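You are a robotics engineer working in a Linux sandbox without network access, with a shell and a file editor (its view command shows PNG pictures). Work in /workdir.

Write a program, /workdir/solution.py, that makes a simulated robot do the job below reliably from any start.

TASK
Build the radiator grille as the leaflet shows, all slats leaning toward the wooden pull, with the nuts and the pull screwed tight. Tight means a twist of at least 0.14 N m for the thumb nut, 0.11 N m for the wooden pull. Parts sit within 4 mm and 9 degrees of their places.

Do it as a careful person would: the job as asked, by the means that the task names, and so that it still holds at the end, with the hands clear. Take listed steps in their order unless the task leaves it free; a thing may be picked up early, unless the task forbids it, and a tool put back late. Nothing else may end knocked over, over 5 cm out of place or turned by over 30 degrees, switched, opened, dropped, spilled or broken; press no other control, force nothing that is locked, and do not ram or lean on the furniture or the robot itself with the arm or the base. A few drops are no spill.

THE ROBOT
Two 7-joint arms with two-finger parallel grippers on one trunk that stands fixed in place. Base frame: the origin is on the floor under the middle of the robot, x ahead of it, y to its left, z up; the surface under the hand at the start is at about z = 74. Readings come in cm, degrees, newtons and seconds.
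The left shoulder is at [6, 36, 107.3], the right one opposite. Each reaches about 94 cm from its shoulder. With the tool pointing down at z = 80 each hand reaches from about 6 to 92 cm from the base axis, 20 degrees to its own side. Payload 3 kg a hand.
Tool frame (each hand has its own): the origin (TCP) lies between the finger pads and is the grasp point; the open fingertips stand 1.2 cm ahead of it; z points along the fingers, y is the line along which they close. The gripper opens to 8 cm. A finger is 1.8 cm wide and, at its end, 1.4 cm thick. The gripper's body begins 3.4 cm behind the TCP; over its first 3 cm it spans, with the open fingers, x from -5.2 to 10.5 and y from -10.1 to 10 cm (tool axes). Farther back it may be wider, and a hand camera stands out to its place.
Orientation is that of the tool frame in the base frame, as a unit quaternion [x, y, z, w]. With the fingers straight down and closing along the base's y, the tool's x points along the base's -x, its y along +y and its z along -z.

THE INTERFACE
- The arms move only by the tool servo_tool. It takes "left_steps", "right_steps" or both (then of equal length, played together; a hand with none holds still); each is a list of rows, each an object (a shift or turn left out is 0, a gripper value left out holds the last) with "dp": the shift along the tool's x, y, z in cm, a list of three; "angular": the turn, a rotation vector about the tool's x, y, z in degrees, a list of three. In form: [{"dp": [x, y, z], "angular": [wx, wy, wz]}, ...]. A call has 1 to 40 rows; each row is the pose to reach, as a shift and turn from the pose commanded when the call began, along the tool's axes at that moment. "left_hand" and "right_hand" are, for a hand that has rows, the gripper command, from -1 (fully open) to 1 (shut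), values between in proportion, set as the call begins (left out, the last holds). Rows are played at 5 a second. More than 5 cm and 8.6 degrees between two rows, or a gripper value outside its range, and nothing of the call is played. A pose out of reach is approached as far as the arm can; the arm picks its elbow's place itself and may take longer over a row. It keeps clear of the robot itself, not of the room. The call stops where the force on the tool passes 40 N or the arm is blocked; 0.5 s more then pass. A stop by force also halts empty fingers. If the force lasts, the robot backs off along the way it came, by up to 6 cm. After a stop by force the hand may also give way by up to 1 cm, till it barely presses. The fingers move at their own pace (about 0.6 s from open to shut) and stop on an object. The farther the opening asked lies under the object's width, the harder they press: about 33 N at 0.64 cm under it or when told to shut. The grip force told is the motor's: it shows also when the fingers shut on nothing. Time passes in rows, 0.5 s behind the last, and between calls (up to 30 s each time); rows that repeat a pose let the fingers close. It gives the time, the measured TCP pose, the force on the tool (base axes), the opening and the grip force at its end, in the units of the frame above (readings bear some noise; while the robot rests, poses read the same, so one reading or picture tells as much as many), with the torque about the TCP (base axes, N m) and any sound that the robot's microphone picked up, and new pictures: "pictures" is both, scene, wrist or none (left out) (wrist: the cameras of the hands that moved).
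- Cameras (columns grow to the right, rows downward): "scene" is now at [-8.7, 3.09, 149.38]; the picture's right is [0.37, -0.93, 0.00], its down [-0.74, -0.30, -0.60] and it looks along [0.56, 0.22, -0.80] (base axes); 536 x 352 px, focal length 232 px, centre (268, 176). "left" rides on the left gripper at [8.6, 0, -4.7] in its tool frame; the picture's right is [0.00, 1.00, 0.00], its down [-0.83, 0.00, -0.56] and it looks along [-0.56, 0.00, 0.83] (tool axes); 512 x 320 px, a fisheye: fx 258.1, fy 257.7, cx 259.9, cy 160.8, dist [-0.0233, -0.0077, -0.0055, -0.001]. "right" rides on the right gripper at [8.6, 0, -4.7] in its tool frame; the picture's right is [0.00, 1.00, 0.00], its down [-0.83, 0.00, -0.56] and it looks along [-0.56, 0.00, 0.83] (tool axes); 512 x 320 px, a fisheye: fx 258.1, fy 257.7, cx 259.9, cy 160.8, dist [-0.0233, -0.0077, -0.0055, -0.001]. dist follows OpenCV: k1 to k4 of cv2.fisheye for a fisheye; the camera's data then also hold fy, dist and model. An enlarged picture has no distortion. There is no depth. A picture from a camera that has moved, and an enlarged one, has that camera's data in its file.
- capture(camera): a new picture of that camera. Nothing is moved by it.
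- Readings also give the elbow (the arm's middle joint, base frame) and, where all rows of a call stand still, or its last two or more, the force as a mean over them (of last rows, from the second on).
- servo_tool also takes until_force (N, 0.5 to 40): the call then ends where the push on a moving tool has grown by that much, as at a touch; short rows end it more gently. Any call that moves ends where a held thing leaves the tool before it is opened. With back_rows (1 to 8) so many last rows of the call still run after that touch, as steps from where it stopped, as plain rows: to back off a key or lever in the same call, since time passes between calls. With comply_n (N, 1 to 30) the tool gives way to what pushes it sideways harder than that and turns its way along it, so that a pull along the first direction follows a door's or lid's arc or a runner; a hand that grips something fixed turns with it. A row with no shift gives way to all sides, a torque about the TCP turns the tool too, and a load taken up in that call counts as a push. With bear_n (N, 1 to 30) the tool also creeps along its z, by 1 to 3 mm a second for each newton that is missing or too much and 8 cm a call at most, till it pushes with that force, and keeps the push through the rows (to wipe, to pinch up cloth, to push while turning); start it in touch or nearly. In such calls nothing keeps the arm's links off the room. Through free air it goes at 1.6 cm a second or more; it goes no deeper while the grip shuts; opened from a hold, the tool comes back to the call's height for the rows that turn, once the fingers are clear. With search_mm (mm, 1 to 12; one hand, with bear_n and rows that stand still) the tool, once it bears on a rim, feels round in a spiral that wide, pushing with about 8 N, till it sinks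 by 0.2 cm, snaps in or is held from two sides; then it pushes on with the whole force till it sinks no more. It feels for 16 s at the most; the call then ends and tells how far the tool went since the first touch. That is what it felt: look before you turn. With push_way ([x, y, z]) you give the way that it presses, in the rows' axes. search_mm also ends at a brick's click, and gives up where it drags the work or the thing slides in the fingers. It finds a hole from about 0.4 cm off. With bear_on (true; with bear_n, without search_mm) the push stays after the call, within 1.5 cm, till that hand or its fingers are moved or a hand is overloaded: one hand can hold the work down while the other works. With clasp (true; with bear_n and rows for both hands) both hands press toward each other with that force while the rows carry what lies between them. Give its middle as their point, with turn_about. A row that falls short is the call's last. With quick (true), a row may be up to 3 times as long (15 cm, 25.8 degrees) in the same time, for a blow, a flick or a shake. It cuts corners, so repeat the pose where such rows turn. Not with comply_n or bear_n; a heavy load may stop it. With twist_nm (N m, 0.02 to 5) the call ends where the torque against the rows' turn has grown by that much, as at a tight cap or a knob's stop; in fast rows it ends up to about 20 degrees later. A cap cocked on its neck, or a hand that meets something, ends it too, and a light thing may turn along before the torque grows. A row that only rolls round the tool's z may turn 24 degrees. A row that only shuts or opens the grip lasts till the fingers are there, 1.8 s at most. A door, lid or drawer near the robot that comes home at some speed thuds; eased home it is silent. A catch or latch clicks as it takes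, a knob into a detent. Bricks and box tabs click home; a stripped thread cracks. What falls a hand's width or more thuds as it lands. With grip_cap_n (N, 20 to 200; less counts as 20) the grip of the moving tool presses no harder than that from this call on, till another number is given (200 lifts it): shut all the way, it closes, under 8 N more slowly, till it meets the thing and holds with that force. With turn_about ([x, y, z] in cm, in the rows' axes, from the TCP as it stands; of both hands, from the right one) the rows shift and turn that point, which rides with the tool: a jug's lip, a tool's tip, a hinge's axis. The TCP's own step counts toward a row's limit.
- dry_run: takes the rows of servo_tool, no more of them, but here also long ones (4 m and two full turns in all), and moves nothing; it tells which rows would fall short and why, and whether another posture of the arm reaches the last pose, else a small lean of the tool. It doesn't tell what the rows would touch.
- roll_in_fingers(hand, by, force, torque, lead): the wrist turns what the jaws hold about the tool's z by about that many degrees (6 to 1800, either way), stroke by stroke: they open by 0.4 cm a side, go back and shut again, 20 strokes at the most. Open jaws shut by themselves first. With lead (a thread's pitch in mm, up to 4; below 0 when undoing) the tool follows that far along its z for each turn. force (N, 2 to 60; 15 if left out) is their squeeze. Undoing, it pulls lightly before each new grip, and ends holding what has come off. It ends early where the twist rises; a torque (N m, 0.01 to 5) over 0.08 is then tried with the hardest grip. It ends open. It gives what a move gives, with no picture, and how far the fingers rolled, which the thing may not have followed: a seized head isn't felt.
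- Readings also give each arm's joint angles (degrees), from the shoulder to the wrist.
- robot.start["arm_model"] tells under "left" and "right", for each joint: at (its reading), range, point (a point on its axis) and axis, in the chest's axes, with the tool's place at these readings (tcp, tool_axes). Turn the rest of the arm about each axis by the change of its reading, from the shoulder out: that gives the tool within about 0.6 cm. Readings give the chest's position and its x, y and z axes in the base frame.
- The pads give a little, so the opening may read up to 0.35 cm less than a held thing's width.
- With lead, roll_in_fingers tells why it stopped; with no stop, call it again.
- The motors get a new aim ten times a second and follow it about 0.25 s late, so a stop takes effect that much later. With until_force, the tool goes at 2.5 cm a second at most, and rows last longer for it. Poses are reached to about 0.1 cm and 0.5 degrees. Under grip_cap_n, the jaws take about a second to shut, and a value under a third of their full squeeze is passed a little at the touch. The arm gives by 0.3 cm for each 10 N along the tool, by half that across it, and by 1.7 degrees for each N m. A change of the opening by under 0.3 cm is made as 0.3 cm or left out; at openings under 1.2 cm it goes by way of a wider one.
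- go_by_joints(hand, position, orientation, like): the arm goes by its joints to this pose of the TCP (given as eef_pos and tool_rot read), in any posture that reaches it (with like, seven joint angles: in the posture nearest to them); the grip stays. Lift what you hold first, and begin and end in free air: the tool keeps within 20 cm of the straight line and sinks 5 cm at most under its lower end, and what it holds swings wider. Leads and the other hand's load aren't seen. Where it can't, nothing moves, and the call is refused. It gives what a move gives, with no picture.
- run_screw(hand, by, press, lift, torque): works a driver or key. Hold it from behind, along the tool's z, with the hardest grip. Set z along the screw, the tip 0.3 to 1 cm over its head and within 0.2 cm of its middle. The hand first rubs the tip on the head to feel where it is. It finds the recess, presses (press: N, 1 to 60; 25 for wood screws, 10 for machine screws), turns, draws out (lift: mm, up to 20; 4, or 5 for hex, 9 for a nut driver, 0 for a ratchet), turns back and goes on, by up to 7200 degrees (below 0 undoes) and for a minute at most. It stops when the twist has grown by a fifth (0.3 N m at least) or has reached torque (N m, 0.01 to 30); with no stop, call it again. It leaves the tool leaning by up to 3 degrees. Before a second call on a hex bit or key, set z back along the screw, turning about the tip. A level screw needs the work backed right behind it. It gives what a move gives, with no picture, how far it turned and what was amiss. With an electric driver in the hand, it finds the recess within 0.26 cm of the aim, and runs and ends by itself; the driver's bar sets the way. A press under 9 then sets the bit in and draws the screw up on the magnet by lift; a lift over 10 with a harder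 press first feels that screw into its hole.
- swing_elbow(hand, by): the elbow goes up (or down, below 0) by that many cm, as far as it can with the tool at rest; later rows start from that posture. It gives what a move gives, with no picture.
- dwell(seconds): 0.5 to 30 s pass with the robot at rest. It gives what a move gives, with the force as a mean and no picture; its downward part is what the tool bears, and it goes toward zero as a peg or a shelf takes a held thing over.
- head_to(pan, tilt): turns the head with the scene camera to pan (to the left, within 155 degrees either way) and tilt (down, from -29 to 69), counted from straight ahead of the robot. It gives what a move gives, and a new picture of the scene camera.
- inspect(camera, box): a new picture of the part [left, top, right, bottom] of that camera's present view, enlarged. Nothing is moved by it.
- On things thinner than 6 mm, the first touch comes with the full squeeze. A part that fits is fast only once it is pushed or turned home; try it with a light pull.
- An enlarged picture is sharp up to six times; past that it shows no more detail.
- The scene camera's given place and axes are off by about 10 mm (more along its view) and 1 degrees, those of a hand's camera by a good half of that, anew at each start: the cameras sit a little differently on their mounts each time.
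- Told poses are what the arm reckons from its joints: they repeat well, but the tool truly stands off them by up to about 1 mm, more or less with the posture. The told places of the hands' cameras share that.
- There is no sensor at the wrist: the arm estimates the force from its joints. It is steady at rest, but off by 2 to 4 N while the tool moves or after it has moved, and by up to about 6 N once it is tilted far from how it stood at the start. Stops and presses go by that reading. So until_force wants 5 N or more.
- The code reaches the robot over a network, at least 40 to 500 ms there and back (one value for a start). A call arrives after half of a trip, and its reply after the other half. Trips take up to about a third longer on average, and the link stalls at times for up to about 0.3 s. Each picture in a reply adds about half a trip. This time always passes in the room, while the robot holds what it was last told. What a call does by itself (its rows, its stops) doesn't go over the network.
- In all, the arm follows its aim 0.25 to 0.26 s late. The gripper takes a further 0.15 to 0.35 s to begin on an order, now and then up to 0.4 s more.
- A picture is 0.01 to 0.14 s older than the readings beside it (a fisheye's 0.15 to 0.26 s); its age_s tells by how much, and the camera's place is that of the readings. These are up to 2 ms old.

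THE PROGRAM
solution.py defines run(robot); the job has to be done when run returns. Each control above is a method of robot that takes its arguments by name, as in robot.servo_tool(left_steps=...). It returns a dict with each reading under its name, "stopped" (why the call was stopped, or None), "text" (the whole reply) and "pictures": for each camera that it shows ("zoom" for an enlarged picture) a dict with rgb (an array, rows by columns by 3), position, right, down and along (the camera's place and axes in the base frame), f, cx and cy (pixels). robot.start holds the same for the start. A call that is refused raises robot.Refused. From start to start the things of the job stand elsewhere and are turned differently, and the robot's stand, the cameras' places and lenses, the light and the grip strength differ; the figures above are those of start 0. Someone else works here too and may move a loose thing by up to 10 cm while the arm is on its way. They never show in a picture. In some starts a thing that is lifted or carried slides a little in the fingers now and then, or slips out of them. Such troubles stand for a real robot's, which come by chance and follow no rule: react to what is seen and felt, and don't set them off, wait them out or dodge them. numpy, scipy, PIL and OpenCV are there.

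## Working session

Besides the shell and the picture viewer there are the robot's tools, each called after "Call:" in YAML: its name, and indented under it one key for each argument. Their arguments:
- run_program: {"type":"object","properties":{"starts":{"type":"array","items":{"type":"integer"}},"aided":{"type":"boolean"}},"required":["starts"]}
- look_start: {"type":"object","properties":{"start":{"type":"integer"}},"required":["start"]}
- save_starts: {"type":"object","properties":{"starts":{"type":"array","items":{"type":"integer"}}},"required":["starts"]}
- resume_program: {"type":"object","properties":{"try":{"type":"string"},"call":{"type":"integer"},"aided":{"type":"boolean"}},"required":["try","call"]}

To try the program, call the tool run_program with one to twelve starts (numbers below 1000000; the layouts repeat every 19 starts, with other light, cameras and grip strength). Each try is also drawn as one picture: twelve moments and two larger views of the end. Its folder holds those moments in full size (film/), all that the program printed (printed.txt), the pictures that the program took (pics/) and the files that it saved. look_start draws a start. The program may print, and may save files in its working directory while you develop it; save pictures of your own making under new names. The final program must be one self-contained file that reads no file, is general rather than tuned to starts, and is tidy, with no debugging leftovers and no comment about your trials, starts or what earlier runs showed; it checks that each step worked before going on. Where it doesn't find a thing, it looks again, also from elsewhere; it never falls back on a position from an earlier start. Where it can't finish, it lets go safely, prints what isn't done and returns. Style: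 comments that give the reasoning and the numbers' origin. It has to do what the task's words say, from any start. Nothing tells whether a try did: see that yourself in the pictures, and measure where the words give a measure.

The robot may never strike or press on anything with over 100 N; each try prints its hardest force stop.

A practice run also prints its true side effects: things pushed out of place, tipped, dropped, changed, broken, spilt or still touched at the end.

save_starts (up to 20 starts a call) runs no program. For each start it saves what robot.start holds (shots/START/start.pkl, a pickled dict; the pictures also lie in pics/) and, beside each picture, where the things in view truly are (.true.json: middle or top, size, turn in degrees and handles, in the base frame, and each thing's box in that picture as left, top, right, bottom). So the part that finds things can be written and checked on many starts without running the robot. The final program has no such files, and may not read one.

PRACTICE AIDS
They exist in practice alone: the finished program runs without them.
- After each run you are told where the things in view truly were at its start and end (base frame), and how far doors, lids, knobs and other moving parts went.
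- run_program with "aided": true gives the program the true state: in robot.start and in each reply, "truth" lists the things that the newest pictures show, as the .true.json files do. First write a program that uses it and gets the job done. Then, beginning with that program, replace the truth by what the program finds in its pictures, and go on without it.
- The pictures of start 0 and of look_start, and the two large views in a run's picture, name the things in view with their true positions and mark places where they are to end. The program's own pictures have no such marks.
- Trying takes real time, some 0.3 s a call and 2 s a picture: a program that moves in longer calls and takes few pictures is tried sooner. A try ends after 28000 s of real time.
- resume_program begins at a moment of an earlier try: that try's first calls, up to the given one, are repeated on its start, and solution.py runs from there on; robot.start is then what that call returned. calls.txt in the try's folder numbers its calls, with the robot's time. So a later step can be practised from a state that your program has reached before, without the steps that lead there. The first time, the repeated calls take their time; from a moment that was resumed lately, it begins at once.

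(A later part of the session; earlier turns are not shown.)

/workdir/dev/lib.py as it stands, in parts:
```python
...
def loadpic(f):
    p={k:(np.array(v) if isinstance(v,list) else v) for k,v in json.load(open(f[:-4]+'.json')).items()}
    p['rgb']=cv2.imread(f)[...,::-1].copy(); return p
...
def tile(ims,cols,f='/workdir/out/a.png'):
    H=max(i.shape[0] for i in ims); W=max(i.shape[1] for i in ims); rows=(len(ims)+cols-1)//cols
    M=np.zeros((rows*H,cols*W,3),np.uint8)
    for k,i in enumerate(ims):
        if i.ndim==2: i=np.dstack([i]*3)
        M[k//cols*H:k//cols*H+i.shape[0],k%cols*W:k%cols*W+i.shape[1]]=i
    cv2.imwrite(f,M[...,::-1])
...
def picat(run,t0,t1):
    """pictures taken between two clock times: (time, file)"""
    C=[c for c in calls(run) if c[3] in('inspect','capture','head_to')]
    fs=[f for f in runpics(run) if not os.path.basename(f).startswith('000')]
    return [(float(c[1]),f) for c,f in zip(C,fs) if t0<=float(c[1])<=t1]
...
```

Call:
run_program:
  starts: [58,60,61,62,63,64,68,69]

```text
start 58: the program ran to its end; ended at 6286 s after 2976 calls; force stops 0; side effects: none; picture: runs/029_start58/film.png
truly, at the start (base frame, cm): grille frame middle [60.0, 16.5, 77.1], turned -95.0 degrees; slotted rail middle [36.1, 25.5, 75.5], turned -88.0 degrees; cover strip middle [53.3, -9.4, 75.6], turned 2.0 degrees; slotted rail middle [44.2, 15.1, 75.5], turned -87.0 degrees; cover strip middle [53.6, -14.8, 75.6], turned 2.0 degrees; louvre slat middle [43.5, 48.8, 75.8], turned -2.0 degrees; louvre slat middle [46.5, 48.7, 75.8], turned -2.0 degrees; louvre slat middle [49.5, 48.6, 75.8], turned -2.0 degrees; louvre slat middle [52.5, 48.5, 75.8], turned -2.0 degrees; louvre slat middle [55.5, 48.4, 75.8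], turned -2.0 degrees; louvre slat middle [58.5, 48.3, 75.8], turned -2.0 degrees; louvre slat middle [61.5, 48.3, 75.8], turned -2.0 degrees; louvre slat middle [64.5, 48.2, 75.8], turned -2.0 degrees; louvre slat middle [67.5, 48.1, 75.8], turned -2.0 degrees; louvre slat middle [70.5, 48.0, 75.8], turned -2.0 degrees; louvre slat middle [73.5, 47.9, 75.8], turned -2.0 degrees
truly, at the end (base frame, cm): grille frame middle [60.0, 16.5, 77.1], turned -95.0 degrees; slotted rail middle [67.4, 15.8, 76.9], turned -95.0 degrees; cover strip middle [53.3, -9.4, 75.6], turned 2.0 degrees; slotted rail middle [52.6, 17.1, 76.9], turned -94.0 degrees; cover strip middle [53.6, -14.8, 75.6], turned 2.0 degrees; louvre slat middle [59.2, 6.1, 77.1], turned -95.0 degrees; louvre slat middle [60.0, 16.5, 77.1], turned -95.0 degrees; louvre slat middle [59.3, 8.7, 77.1], turned -95.0 degrees; louvre slat middle [60.8, 26.9, 77.1], turned 85.0 degrees; louvre slat middle [60.2, 19.1, 77.1], turned 85.0 degrees; louvre slat middle [60.3, 21.7, 77.1], turned 85.0 degrees; louvre slat middle [60.7, 24.3, 77.1], turned 85.0 degrees; louvre slat middle [74.5, 12.0, 74.3], turned 10.0 degrees; louvre slat middle [59.6, 11.3, 77.1], turned 85.0 degrees; louvre slat middle [59.8, 13.9, 77.1], turned -95.0 degrees; louvre slat middle [61.0, 29.4, 77.1], turned 85.0 degrees
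dropped rail [42. 23. 87.]
Looking again, as a part has slipped out of the fingers.
dropped rail [40. 21. 87.]
Looking again, as a part has slipped out of the fingers.
Looking again, as the slat doesn't sit in its place.
dropped slat [57. 40. 87.]
Looking again, as a part has slipped out of the fingers.
dropped slat [44. 49. 86.]
Looking again, as a part has slipped out of the fingers.
dropped slat [69. 20. 87.]
Looking again, as a part has slipped out of the fingers.
Looking again, as the slat isn't where it was seen.
Looking again, as no hand reaches both the slat and its place.
Looking again, as no hand reaches both the slat and its place.
Looking again, as no hand reaches both the slat and its place.
Looking again, as the slat isn't where it was seen.
Looking again, as no hand reaches both the slat and its place.
Looking again, as no hand reaches both the slat and its place.
Looking again, as no hand reaches both the slat and its place.
Looking again, as no hand reaches both the slat and its place.
Looking again, as no hand reaches both the slat and its place.
Looking again, as no hand reaches both the slat and its place.
Looking again, as no hand reaches both the slat and its place.
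Looking again, as no hand reaches both the slat and its place.
Looking again, as no hand reaches both the slat and its place.
Giving up, as no hand reaches both the slat and its place. Not done: fitting 1 x slat, fitting 2 x strip, fitting 4 x nut, fitting 1 x pull.
clock 6286.2 calls 2976

start 60: the program ran to its end; ended at 2064 s after 1183 calls; force stops 1, the hardest at 40 N; side effects: none; picture: runs/029_start60/film.png
truly, at the start (base frame, cm): grille frame middle [55.3, 12.2, 77.1], turned -91.0 degrees; slotted rail middle [34.4, 10.4, 75.5], turned -91.0 degrees; cover strip middle [50.5, -12.1, 75.6], turned -2.0 degrees; slotted rail middle [42.2, 15.4, 75.5], turned -90.0 degrees; cover strip middle [50.3, -17.5, 75.6], turned -2.0 degrees; louvre slat middle [34.6, 42.7, 75.8], turned 8.0 degrees; louvre slat middle [37.5, 43.2, 75.8], turned 8.0 degrees; louvre slat middle [40.5, 43.6, 75.8], turned 8.0 degrees; louvre slat middle [43.5, 44.0, 75.8], turned 8.0 degrees; louvre slat middle [46.4, 44.4, 75.8], turned 8.0 degrees; louvre slat middle [49.4, 44.9, 75.8], turned 8.0 degrees; louvre slat middle [52.4, 45.3, 75.8], turned 8.0 degrees; louvre slat middle [55.4, 45.7, 75.8], turned 8.0 degrees; louvre slat middle [58.3, 46.2, 75.8], turned 8.0 degrees; louvre slat middle [61.3, 46.6, 75.8], turned 8.0 degrees; louvre slat middle [64.3, 47.0, 75.8], turned 8.0 degrees
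truly, at the end (base frame, cm): grille frame middle [55.3, 12.5, 77.1], turned -91.0 degrees; slotted rail middle [62.8, 12.4, 76.9], turned -91.0 degrees; cover strip middle [47.9, 12.7, 78.8], turned -91.0 degrees; slotted rail middle [47.8, 12.7, 76.9], turned -91.0 degrees; cover strip middle [62.8, 12.4, 78.8], turned 89.0 degrees; louvre slat middle [55.1, -0.4, 77.1], turned 89.0 degrees; louvre slat middle [55.1, 2.2, 77.1], turned 89.0 degrees; louvre slat middle [55.2, 4.8, 77.1], turned 89.0 degrees; louvre slat middle [55.2, 7.4, 77.1], turned 89.0 degrees; louvre slat middle [55.2, 10.0, 77.1], turned 89.0 degrees; louvre slat middle [55.3, 12.5, 77.1], turned 89.0 degrees; louvre slat middle [55.4, 15.1, 77.1], turned -91.0 degrees; louvre slat middle [55.4, 17.7, 77.1], turned 89.0 degrees; louvre slat middle [55.5, 20.3, 77.1], turned 89.0 degrees; louvre slat middle [55.5, 22.9, 77.1], turned 89.0 degrees; louvre slat middle [55.7, 25.5, 77.1], turned 89.0 degrees
dropped rail [45. 12. 87.]
Looking again, as a part has slipped out of the fingers.
dropped rail [45.  5. 95.]
Looking again, as a part has slipped out of the fingers.
dropped rail [54.  2. 89.]
Looking again, as a part has slipped out of the fingers.
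dropped rail [52.  5. 90.]
Looking again, as a part has slipped out of the fingers.
dropped slat [56. 10. 86.]
Looking again, as a part has slipped out of the fingers.
dropped strip [48. 13. 87.]
Looking again, as a part has slipped out of the fingers.
Looking again, as stopped in row 2 (left hand): the force on the tool passed its limit at 40 N (the readings are from after the stop); the commanded pose is now the measured one.
The grille is built; the nuts and the pull are tight.
clock 2064.4 calls 1183

start 61: the program ran to its end; ended at 4842 s after 1787 calls; force stops 0; side effects: none; picture: runs/029_start61/film.png
truly, at the start (base frame, cm): grille frame middle [62.0, 16.0, 77.1], turned -90.0 degrees; slotted rail middle [36.4, 20.8, 75.5], turned -90.0 degrees; cover strip middle [58.2, -8.4, 75.6], turned -1.0 degrees; slotted rail middle [43.9, 14.3, 75.5], turned -91.0 degrees; cover strip middle [58.1, -13.8, 75.6], turned -1.0 degrees; louvre slat middle [36.8, 49.5, 75.8], turned 1.0 degrees; louvre slat middle [39.8, 49.5, 75.8], turned 1.0 degrees; louvre slat middle [42.8, 49.6, 75.8], turned 1.0 degrees; louvre slat middle [45.8, 49.6, 75.8], turned 1.0 degrees; louvre slat middle [48.8, 49.7, 75.8], turned 1.0 degrees; louvre slat middle [51.8, 49.7, 75.8], turned 1.0 degrees; louvre slat middle [54.8, 49.8, 75.8], turned 1.0 degrees; louvre slat middle [57.8, 49.8, 75.8], turned 1.0 degrees; louvre slat middle [60.8, 49.9, 75.8], turned 1.0 degrees; louvre slat middle [63.8, 49.9, 75.8], turned 1.0 degrees; louvre slat middle [66.8, 50.0, 75.8], turned 1.0 degrees
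truly, at the end (base frame, cm): grille frame middle [62.6, 14.7, 77.1], turned -91.0 degrees; slotted rail middle [55.2, 14.7, 76.9], turned -91.0 degrees; cover strip middle [70.0, 14.4, 78.8], turned -91.0 degrees; slotted rail middle [70.1, 14.4, 76.9], turned -91.0 degrees; cover strip middle [55.3, 14.7, 78.8], turned 89.0 degrees; louvre slat middle [62.4, 1.6, 77.1], turned 89.0 degrees; louvre slat middle [62.4, 4.2, 77.1], turned 89.0 degrees; louvre slat middle [62.6, 9.4, 77.1], turned 89.0 degrees; louvre slat middle [62.5, 6.8, 77.1], turned 89.0 degrees; louvre slat middle [62.7, 12.0, 77.1], turned 89.0 degrees; louvre slat middle [62.7, 14.6, 77.1], turned 89.0 degrees; louvre slat middle [62.8, 22.4, 77.1], turned 89.0 degrees; louvre slat middle [63.0, 25.0, 77.1], turned 89.0 degrees; louvre slat middle [62.8, 17.2, 77.1], turned 89.0 degrees; louvre slat middle [62.8, 19.8, 77.1], turned 89.0 degrees; louvre slat middle [63.0, 27.6, 77.1], turned 89.0 degrees
dropped rail [62. 14. 88.]
Looking again, as a part has slipped out of the fingers.
Looking again, as the slat stays 0.7 cm short of its place.
Looking again, as the slat doesn't sit in its place.
dropped strip [70. 16. 87.]
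Looking again, as a part has slipped out of the fingers.
dropped strip [59.  8. 88.]
Looking again, as a part has slipped out of the fingers.
Looking again, as the fingers shut to 0.0 cm, which isn't the nut's width.
dropped nut [52. 11. 87.]
Looking again, as a part has slipped out of the fingers.
Looking again, as the nut doesn't get tight.
Looking again, as the nut doesn't get tight.
Looking again, as the nut doesn't get tight.
Looking again, as the nut doesn't get tight.
Looking again, as the nut doesn't get tight.
Looking again, as the nut doesn't get tight.
Looking again, as the nut doesn't get tight.
Looking again, as the nut doesn't get tight.
Looking again, as the nut doesn't get tight.
Giving up, as the nut doesn't get tight. Not done: tightening the nut, fitting 1 x pull.
clock 4842.2 calls 1787

start 62: the program ran to its end; ended at 2686 s after 1305 calls; force stops 0; side effects: none; picture: runs/029_start62/film.png
truly, at the start (base frame, cm): grille frame middle [57.5, 11.4, 77.1], turned 99.0 degrees; slotted rail middle [33.0, 15.9, 75.5], turned -82.0 degrees; cover strip middle [49.6, -12.3, 75.6], turned 1.0 degrees; slotted rail middle [39.8, 9.7, 75.5], turned -89.0 degrees; cover strip middle [49.7, -17.7, 75.6], turned 1.0 degrees; louvre slat middle [37.9, 45.2, 75.8], turned -8.0 degrees; louvre slat middle [40.8, 44.8, 75.8], turned -8.0 degrees; louvre slat middle [43.8, 44.4, 75.8], turned -8.0 degrees; louvre slat middle [46.8, 44.0, 75.8], turned -8.0 degrees; louvre slat middle [49.8, 43.6, 75.8], turned -8.0 degrees; louvre slat middle [52.7, 43.2, 75.8], turned -8.0 degrees; louvre slat middle [55.7, 42.8, 75.8], turned -8.0 degrees; louvre slat middle [58.7, 42.4, 75.8], turned -8.0 degrees; louvre slat middle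 [61.7, 42.1, 75.8], turned -8.0 degrees; louvre slat middle [64.6, 41.7, 75.8], turned -8.0 degrees; louvre slat middle [67.6, 41.3, 75.8], turned -8.0 degrees
truly, at the end (base frame, cm): grille frame middle [57.2, 11.5, 77.1], turned 100.0 degrees; slotted rail middle [64.5, 12.6, 76.9], turned 100.0 degrees; cover strip middle [50.0, 10.3, 78.8], turned -81.0 degrees; slotted rail middle [50.0, 10.1, 76.9], turned 99.0 degrees; cover strip middle [64.6, 12.7, 78.8], turned -81.0 degrees; louvre slat middle [55.5, 21.6, 77.1], turned -80.0 degrees; louvre slat middle [55.9, 19.0, 77.1], turned -80.0 degrees; louvre slat middle [56.8, 13.9, 77.1], turned -80.0 degrees; louvre slat middle [56.4, 16.5, 77.1], turned -80.0 degrees; louvre slat middle [57.3, 11.4, 77.1], turned -80.0 degrees; louvre slat middle [58.6, 3.7, 77.1], turned -80.0 degrees; louvre slat middle [59.0, 1.1, 77.1], turned -80.0 degrees; louvre slat middle [55.1, 24.2, 77.1], turned 100.0 degrees; louvre slat middle [59.5, -1.4, 77.1], turned 100.0 degrees; louvre slat middle [57.7, 8.8, 77.1], turned 100.0 degrees; louvre slat middle [58.2, 6.3, 77.1], turned 100.0 degrees
dropped rail [36. 15. 86.]
Looking again, as a part has slipped out of the fingers.
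Looking again, as a part has slipped out of the fingers.
dropped rail [42. 10. 86.]
Looking again, as a part has slipped out of the fingers.
Looking again, as a part has slipped out of the fingers.
dropped rail [45.  0. 90.]
Looking again, as a part has slipped out of the fingers.
dropped rail [50.  1. 86.]
Looking again, as a part has slipped out of the fingers.
dropped slat [58.  6. 87.]
Looking again, as a part has slipped out of the fingers.
Looking again, as the right hand can't reach [63. 25. 88.].
Looking again, as a part has slipped out of the fingers.
Looking again, as a part has slipped out of the fingers.
The grille is built; the nuts and the pull are tight.
clock 2685.4 calls 1305

start 63: the program ran to its end; ended at 4528 s after 1882 calls; force stops 0; side effects: none; picture: runs/029_start63/film.png
truly, at the start (base frame, cm): grille frame middle [62.9, 15.1, 77.1], turned -94.0 degrees; slotted rail middle [43.7, 19.3, 75.5], turned -91.0 degrees; cover strip middle [59.5, -7.8, 75.6], turned 0.0 degrees; slotted rail middle [48.7, 13.4, 75.5], turned -91.0 degrees; cover strip middle [59.5, -13.2, 75.6], turned 0.0 degrees; louvre slat middle [52.9, 53.1, 75.8], turned -11.0 degrees; louvre slat middle [55.8, 52.5, 75.8], turned -11.0 degrees; louvre slat middle [58.8, 51.9, 75.8], turned -11.0 degrees; louvre slat middle [61.7, 51.3, 75.8], turned -11.0 degrees; louvre slat middle [64.7, 50.7, 75.8], turned -11.0 degrees; louvre slat middle [67.6, 50.1, 75.8], turned -11.0 degrees; louvre slat middle [70.5, 49.6, 75.8], turned -11.0 degrees; louvre slat middle [73.5, 49.0, 75.8], turned -11.0 degrees; louvre slat middle [76.4, 48.4, 75.8], turned -11.0 degrees; louvre slat middle [79.4, 47.8, 75.8], turned -11.0 degrees; louvre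 slat middle [82.3, 47.2, 75.8], turned -11.0 degrees
truly, at the end (base frame, cm): grille frame middle [63.1, 13.7, 77.1], turned -95.0 degrees; slotted rail middle [55.8, 14.4, 76.9], turned -94.0 degrees; cover strip middle [70.6, 13.2, 78.8], turned -94.0 degrees; slotted rail middle [70.6, 13.2, 76.9], turned -94.0 degrees; cover strip middle [55.8, 14.3, 78.8], turned -94.0 degrees; louvre slat middle [62.1, 0.9, 77.1], turned -94.0 degrees; louvre slat middle [62.2, 3.5, 77.1], turned -94.0 degrees; louvre slat middle [62.6, 6.1, 77.1], turned 86.0 degrees; louvre slat middle [62.7, 8.7, 77.1], turned 86.0 degrees; louvre slat middle [63.8, 21.6, 77.1], turned -94.0 degrees; louvre slat middle [63.3, 16.4, 77.1], turned 86.0 degrees; louvre slat middle [63.0, 11.2, 77.1], turned 86.0 degrees; louvre slat middle [63.2, 13.8, 77.1], turned 86.0 degrees; louvre slat middle [63.6, 19.0, 77.1], turned 86.0 degrees; louvre slat middle [64.0, 24.2, 77.1], turned -94.0 degrees; louvre slat middle [64.1, 26.8, 77.1], turned 86.0 degrees
Looking again, as a part has slipped out of the fingers.
dropped rail [44. 13. 87.]
Looking again, as a part has slipped out of the fingers.
dropped slat [68. 30. 86.]
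Looking again, as a part has slipped out of the fingers.
dropped slat [63.  4. 87.]
Looking again, as a part has slipped out of the fingers.
dropped slat [63.  2. 86.]
Looking again, as a part has slipped out of the fingers.
dropped strip [71.  9. 87.]
Looking again, as a part has slipped out of the fingers.
dropped nut [69. -8. 87.]
Looking again, as a part has slipped out of the fingers.
Looking again, as a part has slipped out of the fingers.
Looking again, as the nut doesn't get tight.
Looking again, as the nut doesn't get tight.
Looking again, as the nut doesn't get tight.
Looking again, as the nut doesn't get tight.
Looking again, as the nut doesn't get tight.
Looking again, as the nut doesn't get tight.
Looking again, as the nut doesn't get tight.
Looking again, as the nut doesn't get tight.
Looking again, as the nut doesn't get tight.
Giving up, as the nut doesn't get tight. Not done: tightening the nut, fitting 1 x pull.
clock 4528.0 calls 1882

start 64: the program ran to its end; ended at 2556 s after 1493 calls; force stops 1, the hardest at 40 N; side effects: none; picture: runs/029_start64/film.png
truly, at the start (base frame, cm): grille frame middle [48.5, 21.2, 77.1], turned -94.0 degrees; slotted rail middle [27.4, 23.8, 75.5], turned -86.0 degrees; cover strip middle [45.0, -2.2, 75.6], turned -4.0 degrees; slotted rail middle [33.4, 20.4, 75.5], turned -88.0 degrees; cover strip middle [44.7, -7.6, 75.6], turned -4.0 degrees; louvre slat middle [34.0, 55.2, 75.8], turned 4.0 degrees; louvre slat middle [37.0, 55.4, 75.8], turned 4.0 degrees; louvre slat middle [40.0, 55.6, 75.8], turned 4.0 degrees; louvre slat middle [43.0, 55.8, 75.8], turned 4.0 degrees; louvre slat middle [46.0, 56.1, 75.8], turned 4.0 degrees; louvre slat middle [49.0, 56.3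, 75.8], turned 4.0 degrees; louvre slat middle [52.0, 56.5, 75.8], turned 4.0 degrees; louvre slat middle [54.9, 56.8, 75.8], turned 4.0 degrees; louvre slat middle [57.9, 57.0, 75.8], turned 4.0 degrees; louvre slat middle [60.9, 57.2, 75.8], turned 4.0 degrees; louvre slat middle [63.9, 57.4, 75.8], turned 4.0 degrees
truly, at the end (base frame, cm): grille frame middle [48.7, 21.1, 77.1], turned -94.0 degrees; slotted rail middle [56.1, 20.7, 76.9], turned -94.0 degrees; cover strip middle [56.1, 20.6, 78.8], turned -94.0 degrees; slotted rail middle [41.2, 21.6, 76.9], turned -94.0 degrees; cover strip middle [41.3, 21.5, 78.8], turned 86.0 degrees; louvre slat middle [47.8, 8.2, 77.1], turned -94.0 degrees; louvre slat middle [48.0, 10.8, 77.1], turned 86.0 degrees; louvre slat middle [48.3, 16.0, 77.1], turned 86.0 degrees; louvre slat middle [48.2, 13.4, 77.1], turned 86.0 degrees; louvre slat middle [49.2, 28.9, 77.1], turned 86.0 degrees; louvre slat middle [49.4, 31.5, 77.1], turned 86.0 degrees; louvre slat middle [48.8, 23.8, 77.1], turned 86.0 degrees; louvre slat middle [48.5, 18.6, 77.1], turned -94.0 degrees; louvre slat middle [48.7, 21.2, 77.1], turned -94.0 degrees; louvre slat middle [49.1, 26.4, 77.1], turned -94.0 degrees; louvre slat middle [49.6, 34.1, 77.1], turned 86.0 degrees
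dropped rail [41. 22. 87.]
Looking again, as a part has slipped out of the fingers.
Looking again, as the slat stays 0.4 cm short of its place.
Looking again, as the slat stays 0.3 cm short of its place.
Looking again, as the slat stays 0.3 cm short of its place.
Looking again, as the slat stays 0.3 cm short of its place.
dropped slat [49. 15. 86.]
Looking again, as a part has slipped out of the fingers.
dropped slat [48.  7. 85.]
Looking again, as a part has slipped out of the fingers.
Looking again, as the slat stays 0.3 cm short of its place.
dropped nut [ 41. -18.  87.]
Looking again, as a part has slipped out of the fingers.
dropped nut [49. -2. 87.]
Looking again, as a part has slipped out of the fingers.
Looking again, as the fingers shut to 0.0 cm, which isn't the nut's width.
dropped nut [46.  1. 87.]
Looking again, as a part has slipped out of the fingers.
Looking again, as a part has slipped out of the fingers.
The grille is built; the nuts and the pull are tight.
clock 2555.8 calls 1493

start 68: the program ran to its end; ended at 3154 s after 1650 calls; force stops 0; side effects: none; picture: runs/029_start68/film.png
truly, at the start (base frame, cm): grille frame middle [54.6, 11.4, 77.1], turned -84.0 degrees; slotted rail middle [32.9, 9.4, 75.5], turned -94.0 degrees; cover strip middle [52.9, -16.3, 75.6], turned 7.0 degrees; slotted rail middle [38.3, 10.2, 75.5], turned -91.0 degrees; cover strip middle [53.5, -21.7, 75.6], turned 7.0 degrees; louvre slat middle [43.3, 41.0, 75.8], turned 12.0 degrees; louvre slat middle [46.2, 41.6, 75.8], turned 12.0 degrees; louvre slat middle [49.1, 42.2, 75.8], turned 12.0 degrees; louvre slat middle [52.1, 42.8, 75.8], turned 12.0 degrees; louvre slat middle [55.0, 43.4, 75.8], turned 12.0 degrees; louvre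 slat middle [57.9, 44.0, 75.8], turned 12.0 degrees; louvre slat middle [60.9, 44.7, 75.8], turned 12.0 degrees; louvre slat middle [63.8, 45.3, 75.8], turned 12.0 degrees; louvre slat middle [66.7, 45.9, 75.8], turned 12.0 degrees; louvre slat middle [69.7, 46.5, 75.8], turned 12.0 degrees; louvre slat middle [72.6, 47.1, 75.8], turned 12.0 degrees
truly, at the end (base frame, cm): grille frame middle [54.6, 12.1, 77.1], turned -84.0 degrees; slotted rail middle [47.2, 11.3, 76.9], turned -84.0 degrees; cover strip middle [47.3, 11.3, 78.8], turned 96.0 degrees; slotted rail middle [62.0, 12.9, 76.9], turned -84.0 degrees; cover strip middle [61.9, 12.8, 78.8], turned -84.0 degrees; louvre slat middle [55.3, 4.3, 77.1], turned -84.0 degrees; louvre slat middle [55.1, 6.9, 77.1], turned -84.0 degrees; louvre slat middle [54.8, 9.5, 77.1], turned 96.0 degrees; louvre slat middle [53.7, 19.9, 77.1], turned 96.0 degrees; louvre slat middle [53.4, 22.4, 77.1], turned 96.0 degrees; louvre slat middle [54.5, 12.1, 77.1], turned 96.0 degrees; louvre slat middle [55.9, -0.8, 77.1], turned 96.0 degrees; louvre slat middle [55.6, 1.8, 77.1], turned 96.0 degrees; louvre slat middle [53.2, 25.0, 77.1], turned 96.0 degrees; louvre slat middle [54.1, 17.3, 77.1], turned 96.0 degrees; louvre slat middle [54.3, 14.7, 77.1], turned 96.0 degrees
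dropped rail [53. 13. 87.]
Looking again, as a part has slipped out of the fingers.
dropped slat [65. 32. 87.]
Looking again, as a part has slipped out of the fingers.
Looking again, as the slat doesn't sit in its place.
Looking again, as the slat stays 0.3 cm short of its place.
dropped slat [43.  0. 86.]
Looking again, as a part has slipped out of the fingers.
dropped slat [44.  1. 86.]
Looking again, as a part has slipped out of the fingers.
dropped slat [56. -4. 87.]
Looking again, as a part has slipped out of the fingers.
Looking again, as the fingers shut to 0.0 cm, which isn't the slat's width.
Looking again, as the fingers shut to 0.0 cm, which isn't the slat's width.
Looking again, as the fingers met something on the way down to the slat.
Looking again, as the fingers shut to 0.0 cm, which isn't the slat's width.
Looking again, as no hand can get at the slat.
Looking again, as no hand can get at the slat.
dropped slat [48. -5. 87.]
Looking again, as a part has slipped out of the fingers.
Looking again, as the pull doesn't sit in its place.
The grille is built; the nuts and the pull are tight.
clock 3153.6 calls 1650

start 69: the program ran to its end; ended at 2751 s after 1436 calls; force stops 0; side effects: none; picture: runs/029_start69/film.png
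truly, at the start (base frame, cm): grille frame middle [50.3, 17.4, 77.1], turned -91.0 degrees; slotted rail middle [27.4, 14.3, 75.5], turned -90.0 degrees; cover strip middle [44.3, -7.8, 75.6], turned 5.0 degrees; slotted rail middle [34.4, 18.7, 75.5], turned -95.0 degrees; cover strip middle [44.8, -13.2, 75.6], turned 5.0 degrees; louvre slat middle [37.6, 49.4, 75.8], turned -4.0 degrees; louvre slat middle [40.6, 49.2, 75.8], turned -4.0 degrees; louvre slat middle [43.6, 49.0, 75.8], turned -4.0 degrees; louvre slat middle [46.6, 48.8, 75.8], turned -4.0 degrees; louvre slat middle [49.6, 48.6, 75.8], turned -4.0 degrees; louvre slat middle [52.5, 48.4, 75.8], turned -4.0 degrees; louvre slat middle [55.5, 48.1, 75.8], turned -4.0 degrees; louvre slat middle [58.5, 47.9, 75.8], turned -4.0 degrees; louvre slat middle [61.5, 47.7, 75.8], turned -4.0 degrees; louvre slat middle [64.5, 47.5, 75.8], turned -4.0 degrees; louvre slat middle [67.5, 47.3, 75.8], turned -4.0 degrees
truly, at the end (base frame, cm): grille frame middle [49.8, 17.5, 77.1], turned -91.0 degrees; slotted rail middle [57.2, 17.4, 76.9], turned -91.0 degrees; cover strip middle [42.4, 17.6, 78.8], turned 89.0 degrees; slotted rail middle [42.5, 17.6, 76.9], turned -91.0 degrees; cover strip middle [57.2, 17.4, 78.8], turned -91.0 degrees; louvre slat middle [49.6, 4.5, 77.1], turned -91.0 degrees; louvre slat middle [49.8, 7.1, 77.1], turned 89.0 degrees; louvre slat middle [49.9, 12.3, 77.1], turned 89.0 degrees; louvre slat middle [49.9, 9.7, 77.1], turned 89.0 degrees; louvre slat middle [49.9, 22.7, 77.1], turned 89.0 degrees; louvre slat middle [50.0, 25.3, 77.1], turned 89.0 degrees; louvre slat middle [50.1, 27.9, 77.1], turned 89.0 degrees; louvre slat middle [50.0, 30.5, 77.1],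 turned -91.0 degrees; louvre slat middle [49.9, 20.1, 77.1], turned -91.0 degrees; louvre slat middle [49.9, 17.5, 77.1], turned 89.0 degrees; louvre slat middle [49.9, 14.9, 77.1], turned -91.0 degrees
Looking again, as a part has slipped out of the fingers.
dropped slat [55. 24. 87.]
Looking again, as a part has slipped out of the fingers.
Looking again, as the slat doesn't sit in its place.
dropped slat [57. 31. 88.]
Looking again, as a part has slipped out of the fingers.
Looking again, as the slat stays 0.5 cm short of its place.
dropped strip [56.  9. 87.]
Looking again, as a part has slipped out of the fingers.
dropped strip [57. 12. 87.]
Looking again, as a part has slipped out of the fingers.
Looking again, as the nut isn't where it was seen.
Looking again, as a part has slipped out of the fingers.
dropped nut [ 47. -10.  86.]
Looking again, as a part has slipped out of the fingers.
dropped nut [ 47. -10.  87.]
Looking again, as a part has slipped out of the fingers.
Looking again, as the fingers met something on the way down to the nut.
The grille is built; the nuts and the pull are tight.
clock 2751.1 calls 1436
```

```bash
cd /workdir/runs; for s in 61 63; do echo "=== $s"; n=$(grep -n "DROPPED nut" 029_start$s/log.txt | head -1 | cut -d: -f1); sed -n "$((n-12)),$((n+75))p" 029_start$s/log.txt | grep -v "fingers rolled: 170.0 | strokes: 2$" | cut -c1-190; done
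```

```text
=== 61
seek 7 nut from [85.39 -6.07 74.55] found [85.45 -6.1  74.55] up [-0.  0.  1.] [ inf 0.84 0.75 0.79] sure 0.56
somehow right nut [85.45 -6.1  74.55] up [-0.  0.  1.] tool z [ 0.37  0.16 -0.91] width 2.2 then False toll 13.2 cost 16.04
  sight nut 0.98 [85.38 -5.99 73.9 ] 26.35 moved [0.13 0.  ]
  sight nut 0.64 [85.3  -6.07 73.9 ] 26.35 moved [0.12 0.  ]
set down nut [46.    0.   74.01] -11.76 tool z [ 0.39 -0.11 -0.91] cost 8.06 2
   [servo_tool 1966s] stopped in row 13 (right hand): the force on the tool changed by as much as was asked; the commanded pose now lies on the row's line, as far along as the tool got
  sight stand 0.96 [ 58.27 -11.09  74.  ] -0.49 moved [0.02 0.  ]
seek 8 nut from [46.    0.   74.55] found [46.44 -0.16 74.55] up [-0. -0.  1.] [0.74 0.79 0.78 0.79] sure 0.55
choose left nut [46.44 -0.16 73.9 ] -151 place [54.87 31.92 79.2 ] -91 cost 4.38
  sight nut 0.99 [46.42 -0.08 73.9 ] 29.26 moved [0.08 0.55]
  sight nut 0.94 [46.47 -0.09 73.9 ] 29.25 moved [0.05 0.  ]
   [servo_tool 2024s] heard: thud
DROPPED nut [51.99 10.92 87.3 ] 2025.9
TROUBLE 2025.9 a part has slipped out of the fingers
survey: grille 0.94 [62.01 15.56 74.  ] -90.62
survey: gone []
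seek 9 nut from [51.99 10.92 87.3 ] found [49.57 10.74 74.55] up [-0.  0.  1.] [0.56 0.82 0.73 0.63] sure 0.47
somehow left nut [49.57 10.74 74.55] up [-0.  0.  1.] tool z [ 0. -0. -1.] width 2.2 then False toll 11.6 cost 13.8
  sight nut 1.0 [49.58 10.79 73.9 ] -20.64 moved [0.06 0.35]
  sight nut 0.9 [49.61 10.76 73.9 ] -20.64 moved [0.04 0.  ]
set down nut [46.    0.   74.02] 3.63 tool z [-0. -0. -1.] cost 7.51 2
   [servo_tool 2093s] stopped in row 13 (left hand): the force on the tool changed by as much as was asked; the commanded pose now lies on the row's line, as far along as the tool got
  sight stand 0.96 [ 58.25 -11.11  74.  ] -0.49 moved [0.02 0.  ]
seek 10 nut from [46.   -0.   74.55] found [45.97 -0.25 74.55] up [-0.  0.  1.] [ inf 0.79 0.75 0.81] sure 0.53
choose left nut [45.97 -0.25 73.9 ] -160 place [54.87 31.91 79.2 ] -91 cost 4.38
  sight nut 1.0 [45.96 -0.19 73.9 ] 22.03 moved [0.05 1.68]
  sight nut 0.93 [45.99 -0.17 73.9 ] 22.02 moved [0.05 0.  ]
  load 0.9 0.92 frame moved [ 0.04 -0.07] -0.02 slid [ 0.17 -0.1  -0.1 ] [ 0.   -0.02  0.  ]
  short -0.33 [0.4 3.4 3.4]
  confirm 1 0.44 [-0.08 -0.04  0.04] 0.07 off 0.07
  confirm 2 0.87 [-0.01  0.02 -0.59] 1.82 off 0.01
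  turns 5.8 stroke 170.0 2176.5
TROUBLE 2470.8 the nut doesn't get tight
survey: grille 0.93 [62.05 15.45 74.  ] -90.62
survey: gone []
seek 11 nut from [54.86 31.87 79.96] found [54.89 31.86 79.87] up [-0.  0.  1.] [ inf 0.85 0.64 0.91] sure 0.52
  confirm 4 0.85 [-0.07 -0.06  0.  ] 0.64 off 0.05
counted in nut 0.02
  turns 0.0 stroke 170.0 2523.8
TROUBLE 2732.5 the nut doesn't get tight
survey: grille 0.94 [62.11 15.38 74.  ] -90.72
survey: gone []
seek 12 nut from [54.95 31.8  79.85] found [55.01 31.72 79.87] up [-0. -0.  1.] [0.57 0.85 0.63 0.91] sure 0.51
  confirm 4 0.85 [ 0.03 -0.01  0.  ] 0.27 off 0.01
counted in nut 0.02
  turns 0.0 stroke 170.0 2785.4
=== 63
   [servo_tool 1436s] stopped in row 11 (right hand): the force on the tool changed by as much as was asked; the commanded pose now lies on the row's line, as far along as the tool got
  short 0.02 [0.5 1.4 1.9]
  confirm 1 0.91 [-0.02 -0.03  0.01] 0.43 off 0.02
  turns 5.8 stroke 170.0 1447.7
   [roll_in_fingers 1567s] fingers rolled: 159.0 | strokes: 3 | stopped: the twist at the wrist rose to the torque asked for
  confirm 1 0.93 [-0.02  0.07 -0.01] 0.17 off 0.04
choose right nut [ 67.21 -19.14  74.  ] 149 place [69.29 -1.83 79.2 ] -94 cost 1.28
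  sight nut 0.97 [ 67.11 -19.1   74.  ] -24.13 moved [0.12 7.22]
  sight nut 0.95 [ 67.11 -19.09  74.  ] -24.13 moved [0.01 0.  ]
   [servo_tool 1592s] heard: thud
DROPPED nut [69.16 -8.13 87.38] 1593.3
TROUBLE 1593.3 a part has slipped out of the fingers
survey: grille 0.93 [63.12 14.76 74.  ] -93.63
survey: gone [('nut', array([69., -8., 87.]))]
  sight stand 0.94 [ 59.47 -10.64  74.  ] -0.01 moved [0.2  0.03]
seek 8 nut from [69.17 -8.14 87.4 ] found [69.31 -8.09 75.75] up [-0. -0.  1.] [0.48 0.82 0.69 0.88] sure 0.53
choose left nut [69.31 -8.09 75.1 ] 86 place [56.73 31.39 79.2 ] 86 cost 1.02
  sight nut 0.99 [69.34 -8.13 75.1 ] -90.42 moved [0.05 3.87]
  sight nut 0.96 [69.34 -8.19 75.1 ] -90.42 moved [0.06 0.  ]
  load 1.0 0.9 frame moved [0.14 0.08] 0.16 slid [ 0.07  0.11 -0.06] [-0.01  0.26  0.  ]
   [servo_tool 1656s] stopped in row 13 (left hand): the force on the tool changed by as much as was asked; the commanded pose now lies on the row's line, as far along as the tool got
  short -0.03 [-2.4 -0.1 -0.7]
  confirm 1 0.99 [ 0.06 -0.   -0.06] 0.58 off 0.03
  turns 5.8 stroke 170.0 1668.8
   [roll_in_fingers 1788s] fingers rolled: 170.0 | strokes: 3
   [roll_in_fingers 1817s] fingers rolled: 101.0 | strokes: 4 | stopped: the twist at the wrist rose to the torque asked for
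  confirm 1 0.91 [ 0.09 -0.12 -0.1 ] 0.36 off 0.08
choose right nut [ 64.94 -26.38  74.  ] 151 place [69.77 -1.99 79.2 ] -94 cost 1.3
  sight nut 1.0 [ 64.84 -26.29  74.  ] -27.23 moved [0.14 2.22]
  sight nut 0.97 [ 64.83 -26.33  74.  ] -27.23 moved [0.04 0.  ]
   [go_by_joints 1842s] heard: thud | stopped (right hand): the held thing left the tool; the commanded pose is now the measured one
TROUBLE 1842.3 a part has slipped out of the fingers
survey: grille 0.93 [63.11 14.66 74.  ] -93.59
survey: gone [('nut', array([ 69., -15.,  87.]))]
  sight stand 0.99 [ 59.49 -10.64  74.  ] 0.05 moved [0.02 0.07]
  sight pull 0.85 [ 58.87 -17.74  75.1 ] -91.1 moved [0.05 0.16]
seek 9 nut from [ 68.94 -14.63  87.43] found [ 64.11 -26.24  75.1 ] up [-1.  0.  0.] [0.48 0.82 0.56 0.48] sure 0.32
  again [ 64.08 -26.22  75.1 ] up [-1.  0.  0.] [0.58 0.88 0.57 0.45] sure 0.33
somehow right nut [ 64.08 -26.22  75.1 ] up [-1.  0.  0.] tool z [ 0. -0. -1.] width 2.2 then False toll 10.0 cost 10.13
  sight nut 1.0 [ 63.4  -26.26  75.1 ] -177.06 moved [0.04 0.59]
  sight nut 0.96 [ 63.37 -26.29  75.1 ] 20.01 moved [0.04 0.06]
set down nut [46.38 -0.1  75.83] -15.29 tool z [ 0.77 -0.21 -0.6 ] cost 8.85 2
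   [servo_tool 1924s] stopped in row 13 (right hand): the force on the tool changed by as much as was asked; the commanded pose now lies on the row's line, as far along as the tool got
  sight stand 0.94 [ 59.65 -10.56  74.  ] 0.09 moved [0.17 0.04]
seek 10 nut from [46.    0.   74.55] found [45.69  0.05 74.55] up [-0. -0. -1.] [ inf 0.88 0.76 0.74] sure 0.57
choose left nut [45.69  0.05 73.9 ] -145 place [69.55 -1.9  79.2 ] 86 cost 4.33
  sight nut 0.99 [45.7   0.16 73.9 ] 35.84 moved [0.11 1.27]
  sight nut 0.96 [45.73  0.17 73.9 ] 35.84 moved [0.03 0.  ]
  load 0.98 0.9 frame moved [-0.03  0.01] 0.02 slid [ 0.09  0.09 -0.11] [0.01 0.3  0.  ]
  short -0.39 [-0.2 -0.2  0.4]
  confirm 1 0.67 [-0.05  0.01  0.07] 0.05 off 0.07
  confirm 2 0.84 [-0.04  0.02 -0.56] 1.23 off 0.02
  turns 5.8 stroke 170.0 2000.7
TROUBLE 2278.4 the nut doesn't get tight
survey: grille 0.92 [63.19 14.59 74.  ] -93.5
survey: gone []
  sight stand 0.96 [ 59.45 -10.63  74.  ] -0.05 moved [0.2  0.14]
seek 11 nut from [69.52 -1.96 79.96] found [69.46 -2.07 79.84] up [-0. -0.  1.] [0.42 0.85 0.56 0.91] sure 0.45
  confirm 4 0.86 [ 0.02 -0.05 -0.01] 0.43 off 0.03
counted in nut 0.0
  turns 0.0 stroke 170.0 2322.3
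```

```bash
cd /workdir/dev; ./r <<'E'
ims=[]
def add(run,t0,t1,n=2):
    P=picat(run,t0,t1)[:n]; print(run,[(t,os.path.basename(f)) for t,f in P])
    for t,f in P:
        im=(255*(loadpic(f)['rgb']/255.)**0.7).astype(np.uint8)
        h,w=im.shape[:2]
        if 'zoom' in f: im=im[h//2-h//4:h//2+h//4,w//2-w//4:w//2+w//4]
        ims.append(cv2.resize(im,(512,320),interpolation=cv2.INTER_CUBIC))
add('029_start61',2003,2023)
add('029_start61',2135,2150)
add('029_start63',1572,1590)
add('029_start63',1962,1980)
tile(ims,2)
E
```

```text
029_start61 [(2008.1, '1001_zoom.png'), (2012.4, '1004_left.png')]
029_start61 [(2137.4, '1067_left.png'), (2148.7, '1073_left.png')]
029_start63 [(1572.5, '958_zoom.png'), (1578.4, '962_zoom.png')]
029_start63 [(1964.8, '1159_left.png'), (1976.8, '1165_left.png')]
```

View /workdir/out/a.png

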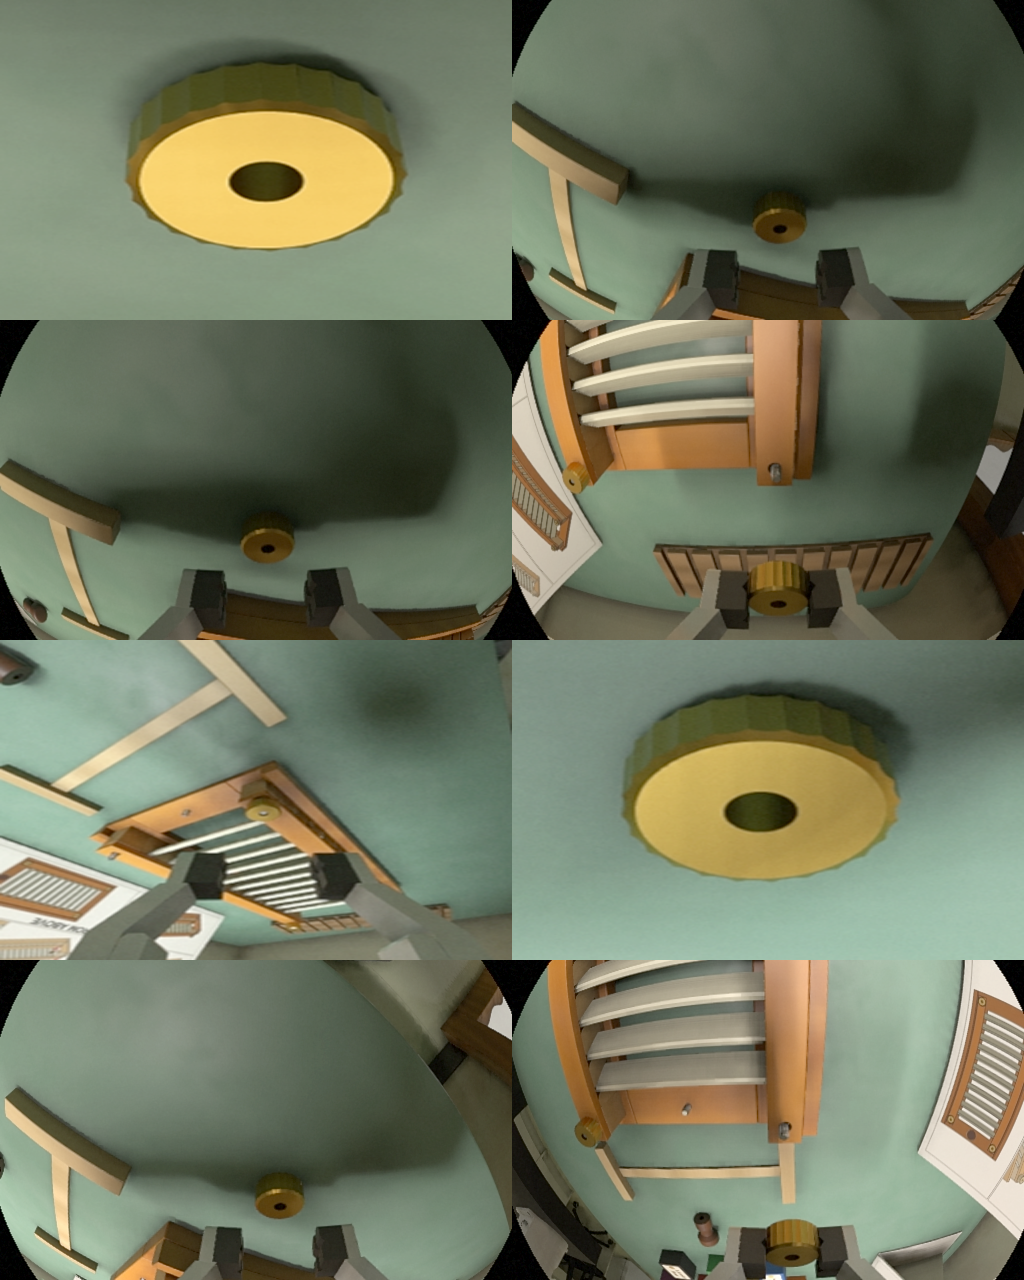

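```bash
cd /workdir/dev; ./r <<'E'
ims=[]
def add(run,t0,t1,n=1):
    P=[p for p in picat(run,t0,t1) if 'zoom' in p[1]][-1:]; print(run,[(t,os.path.basename(f)) for t,f in P])
    for t,f in P:
        im=(255*(loadpic(f)['rgb']/255.)**0.7).astype(np.uint8)
        h,w=im.shape[:2]
        im=im[h//2-h//3:h//2+h//3,w//2-w//3:w//2+w//3]
        ims.append(cv2.resize(im,None,fx=1.8,fy=1.8,interpolation=cv2.INTER_CUBIC))
add('029_start61',2003,2012)
add('029_start61',2125,2137)
add('029_start63',1825,1838)
add('029_start63',1950,1964)
tile(ims,2)
E
```

```text
029_start61 [(2008.1, '1001_zoom.png')]
029_start61 [(2133.0, '1064_zoom.png')]
029_start63 [(1830.5, '1082_zoom.png')]
029_start63 [(1961.4, '1156_zoom.png')]
```

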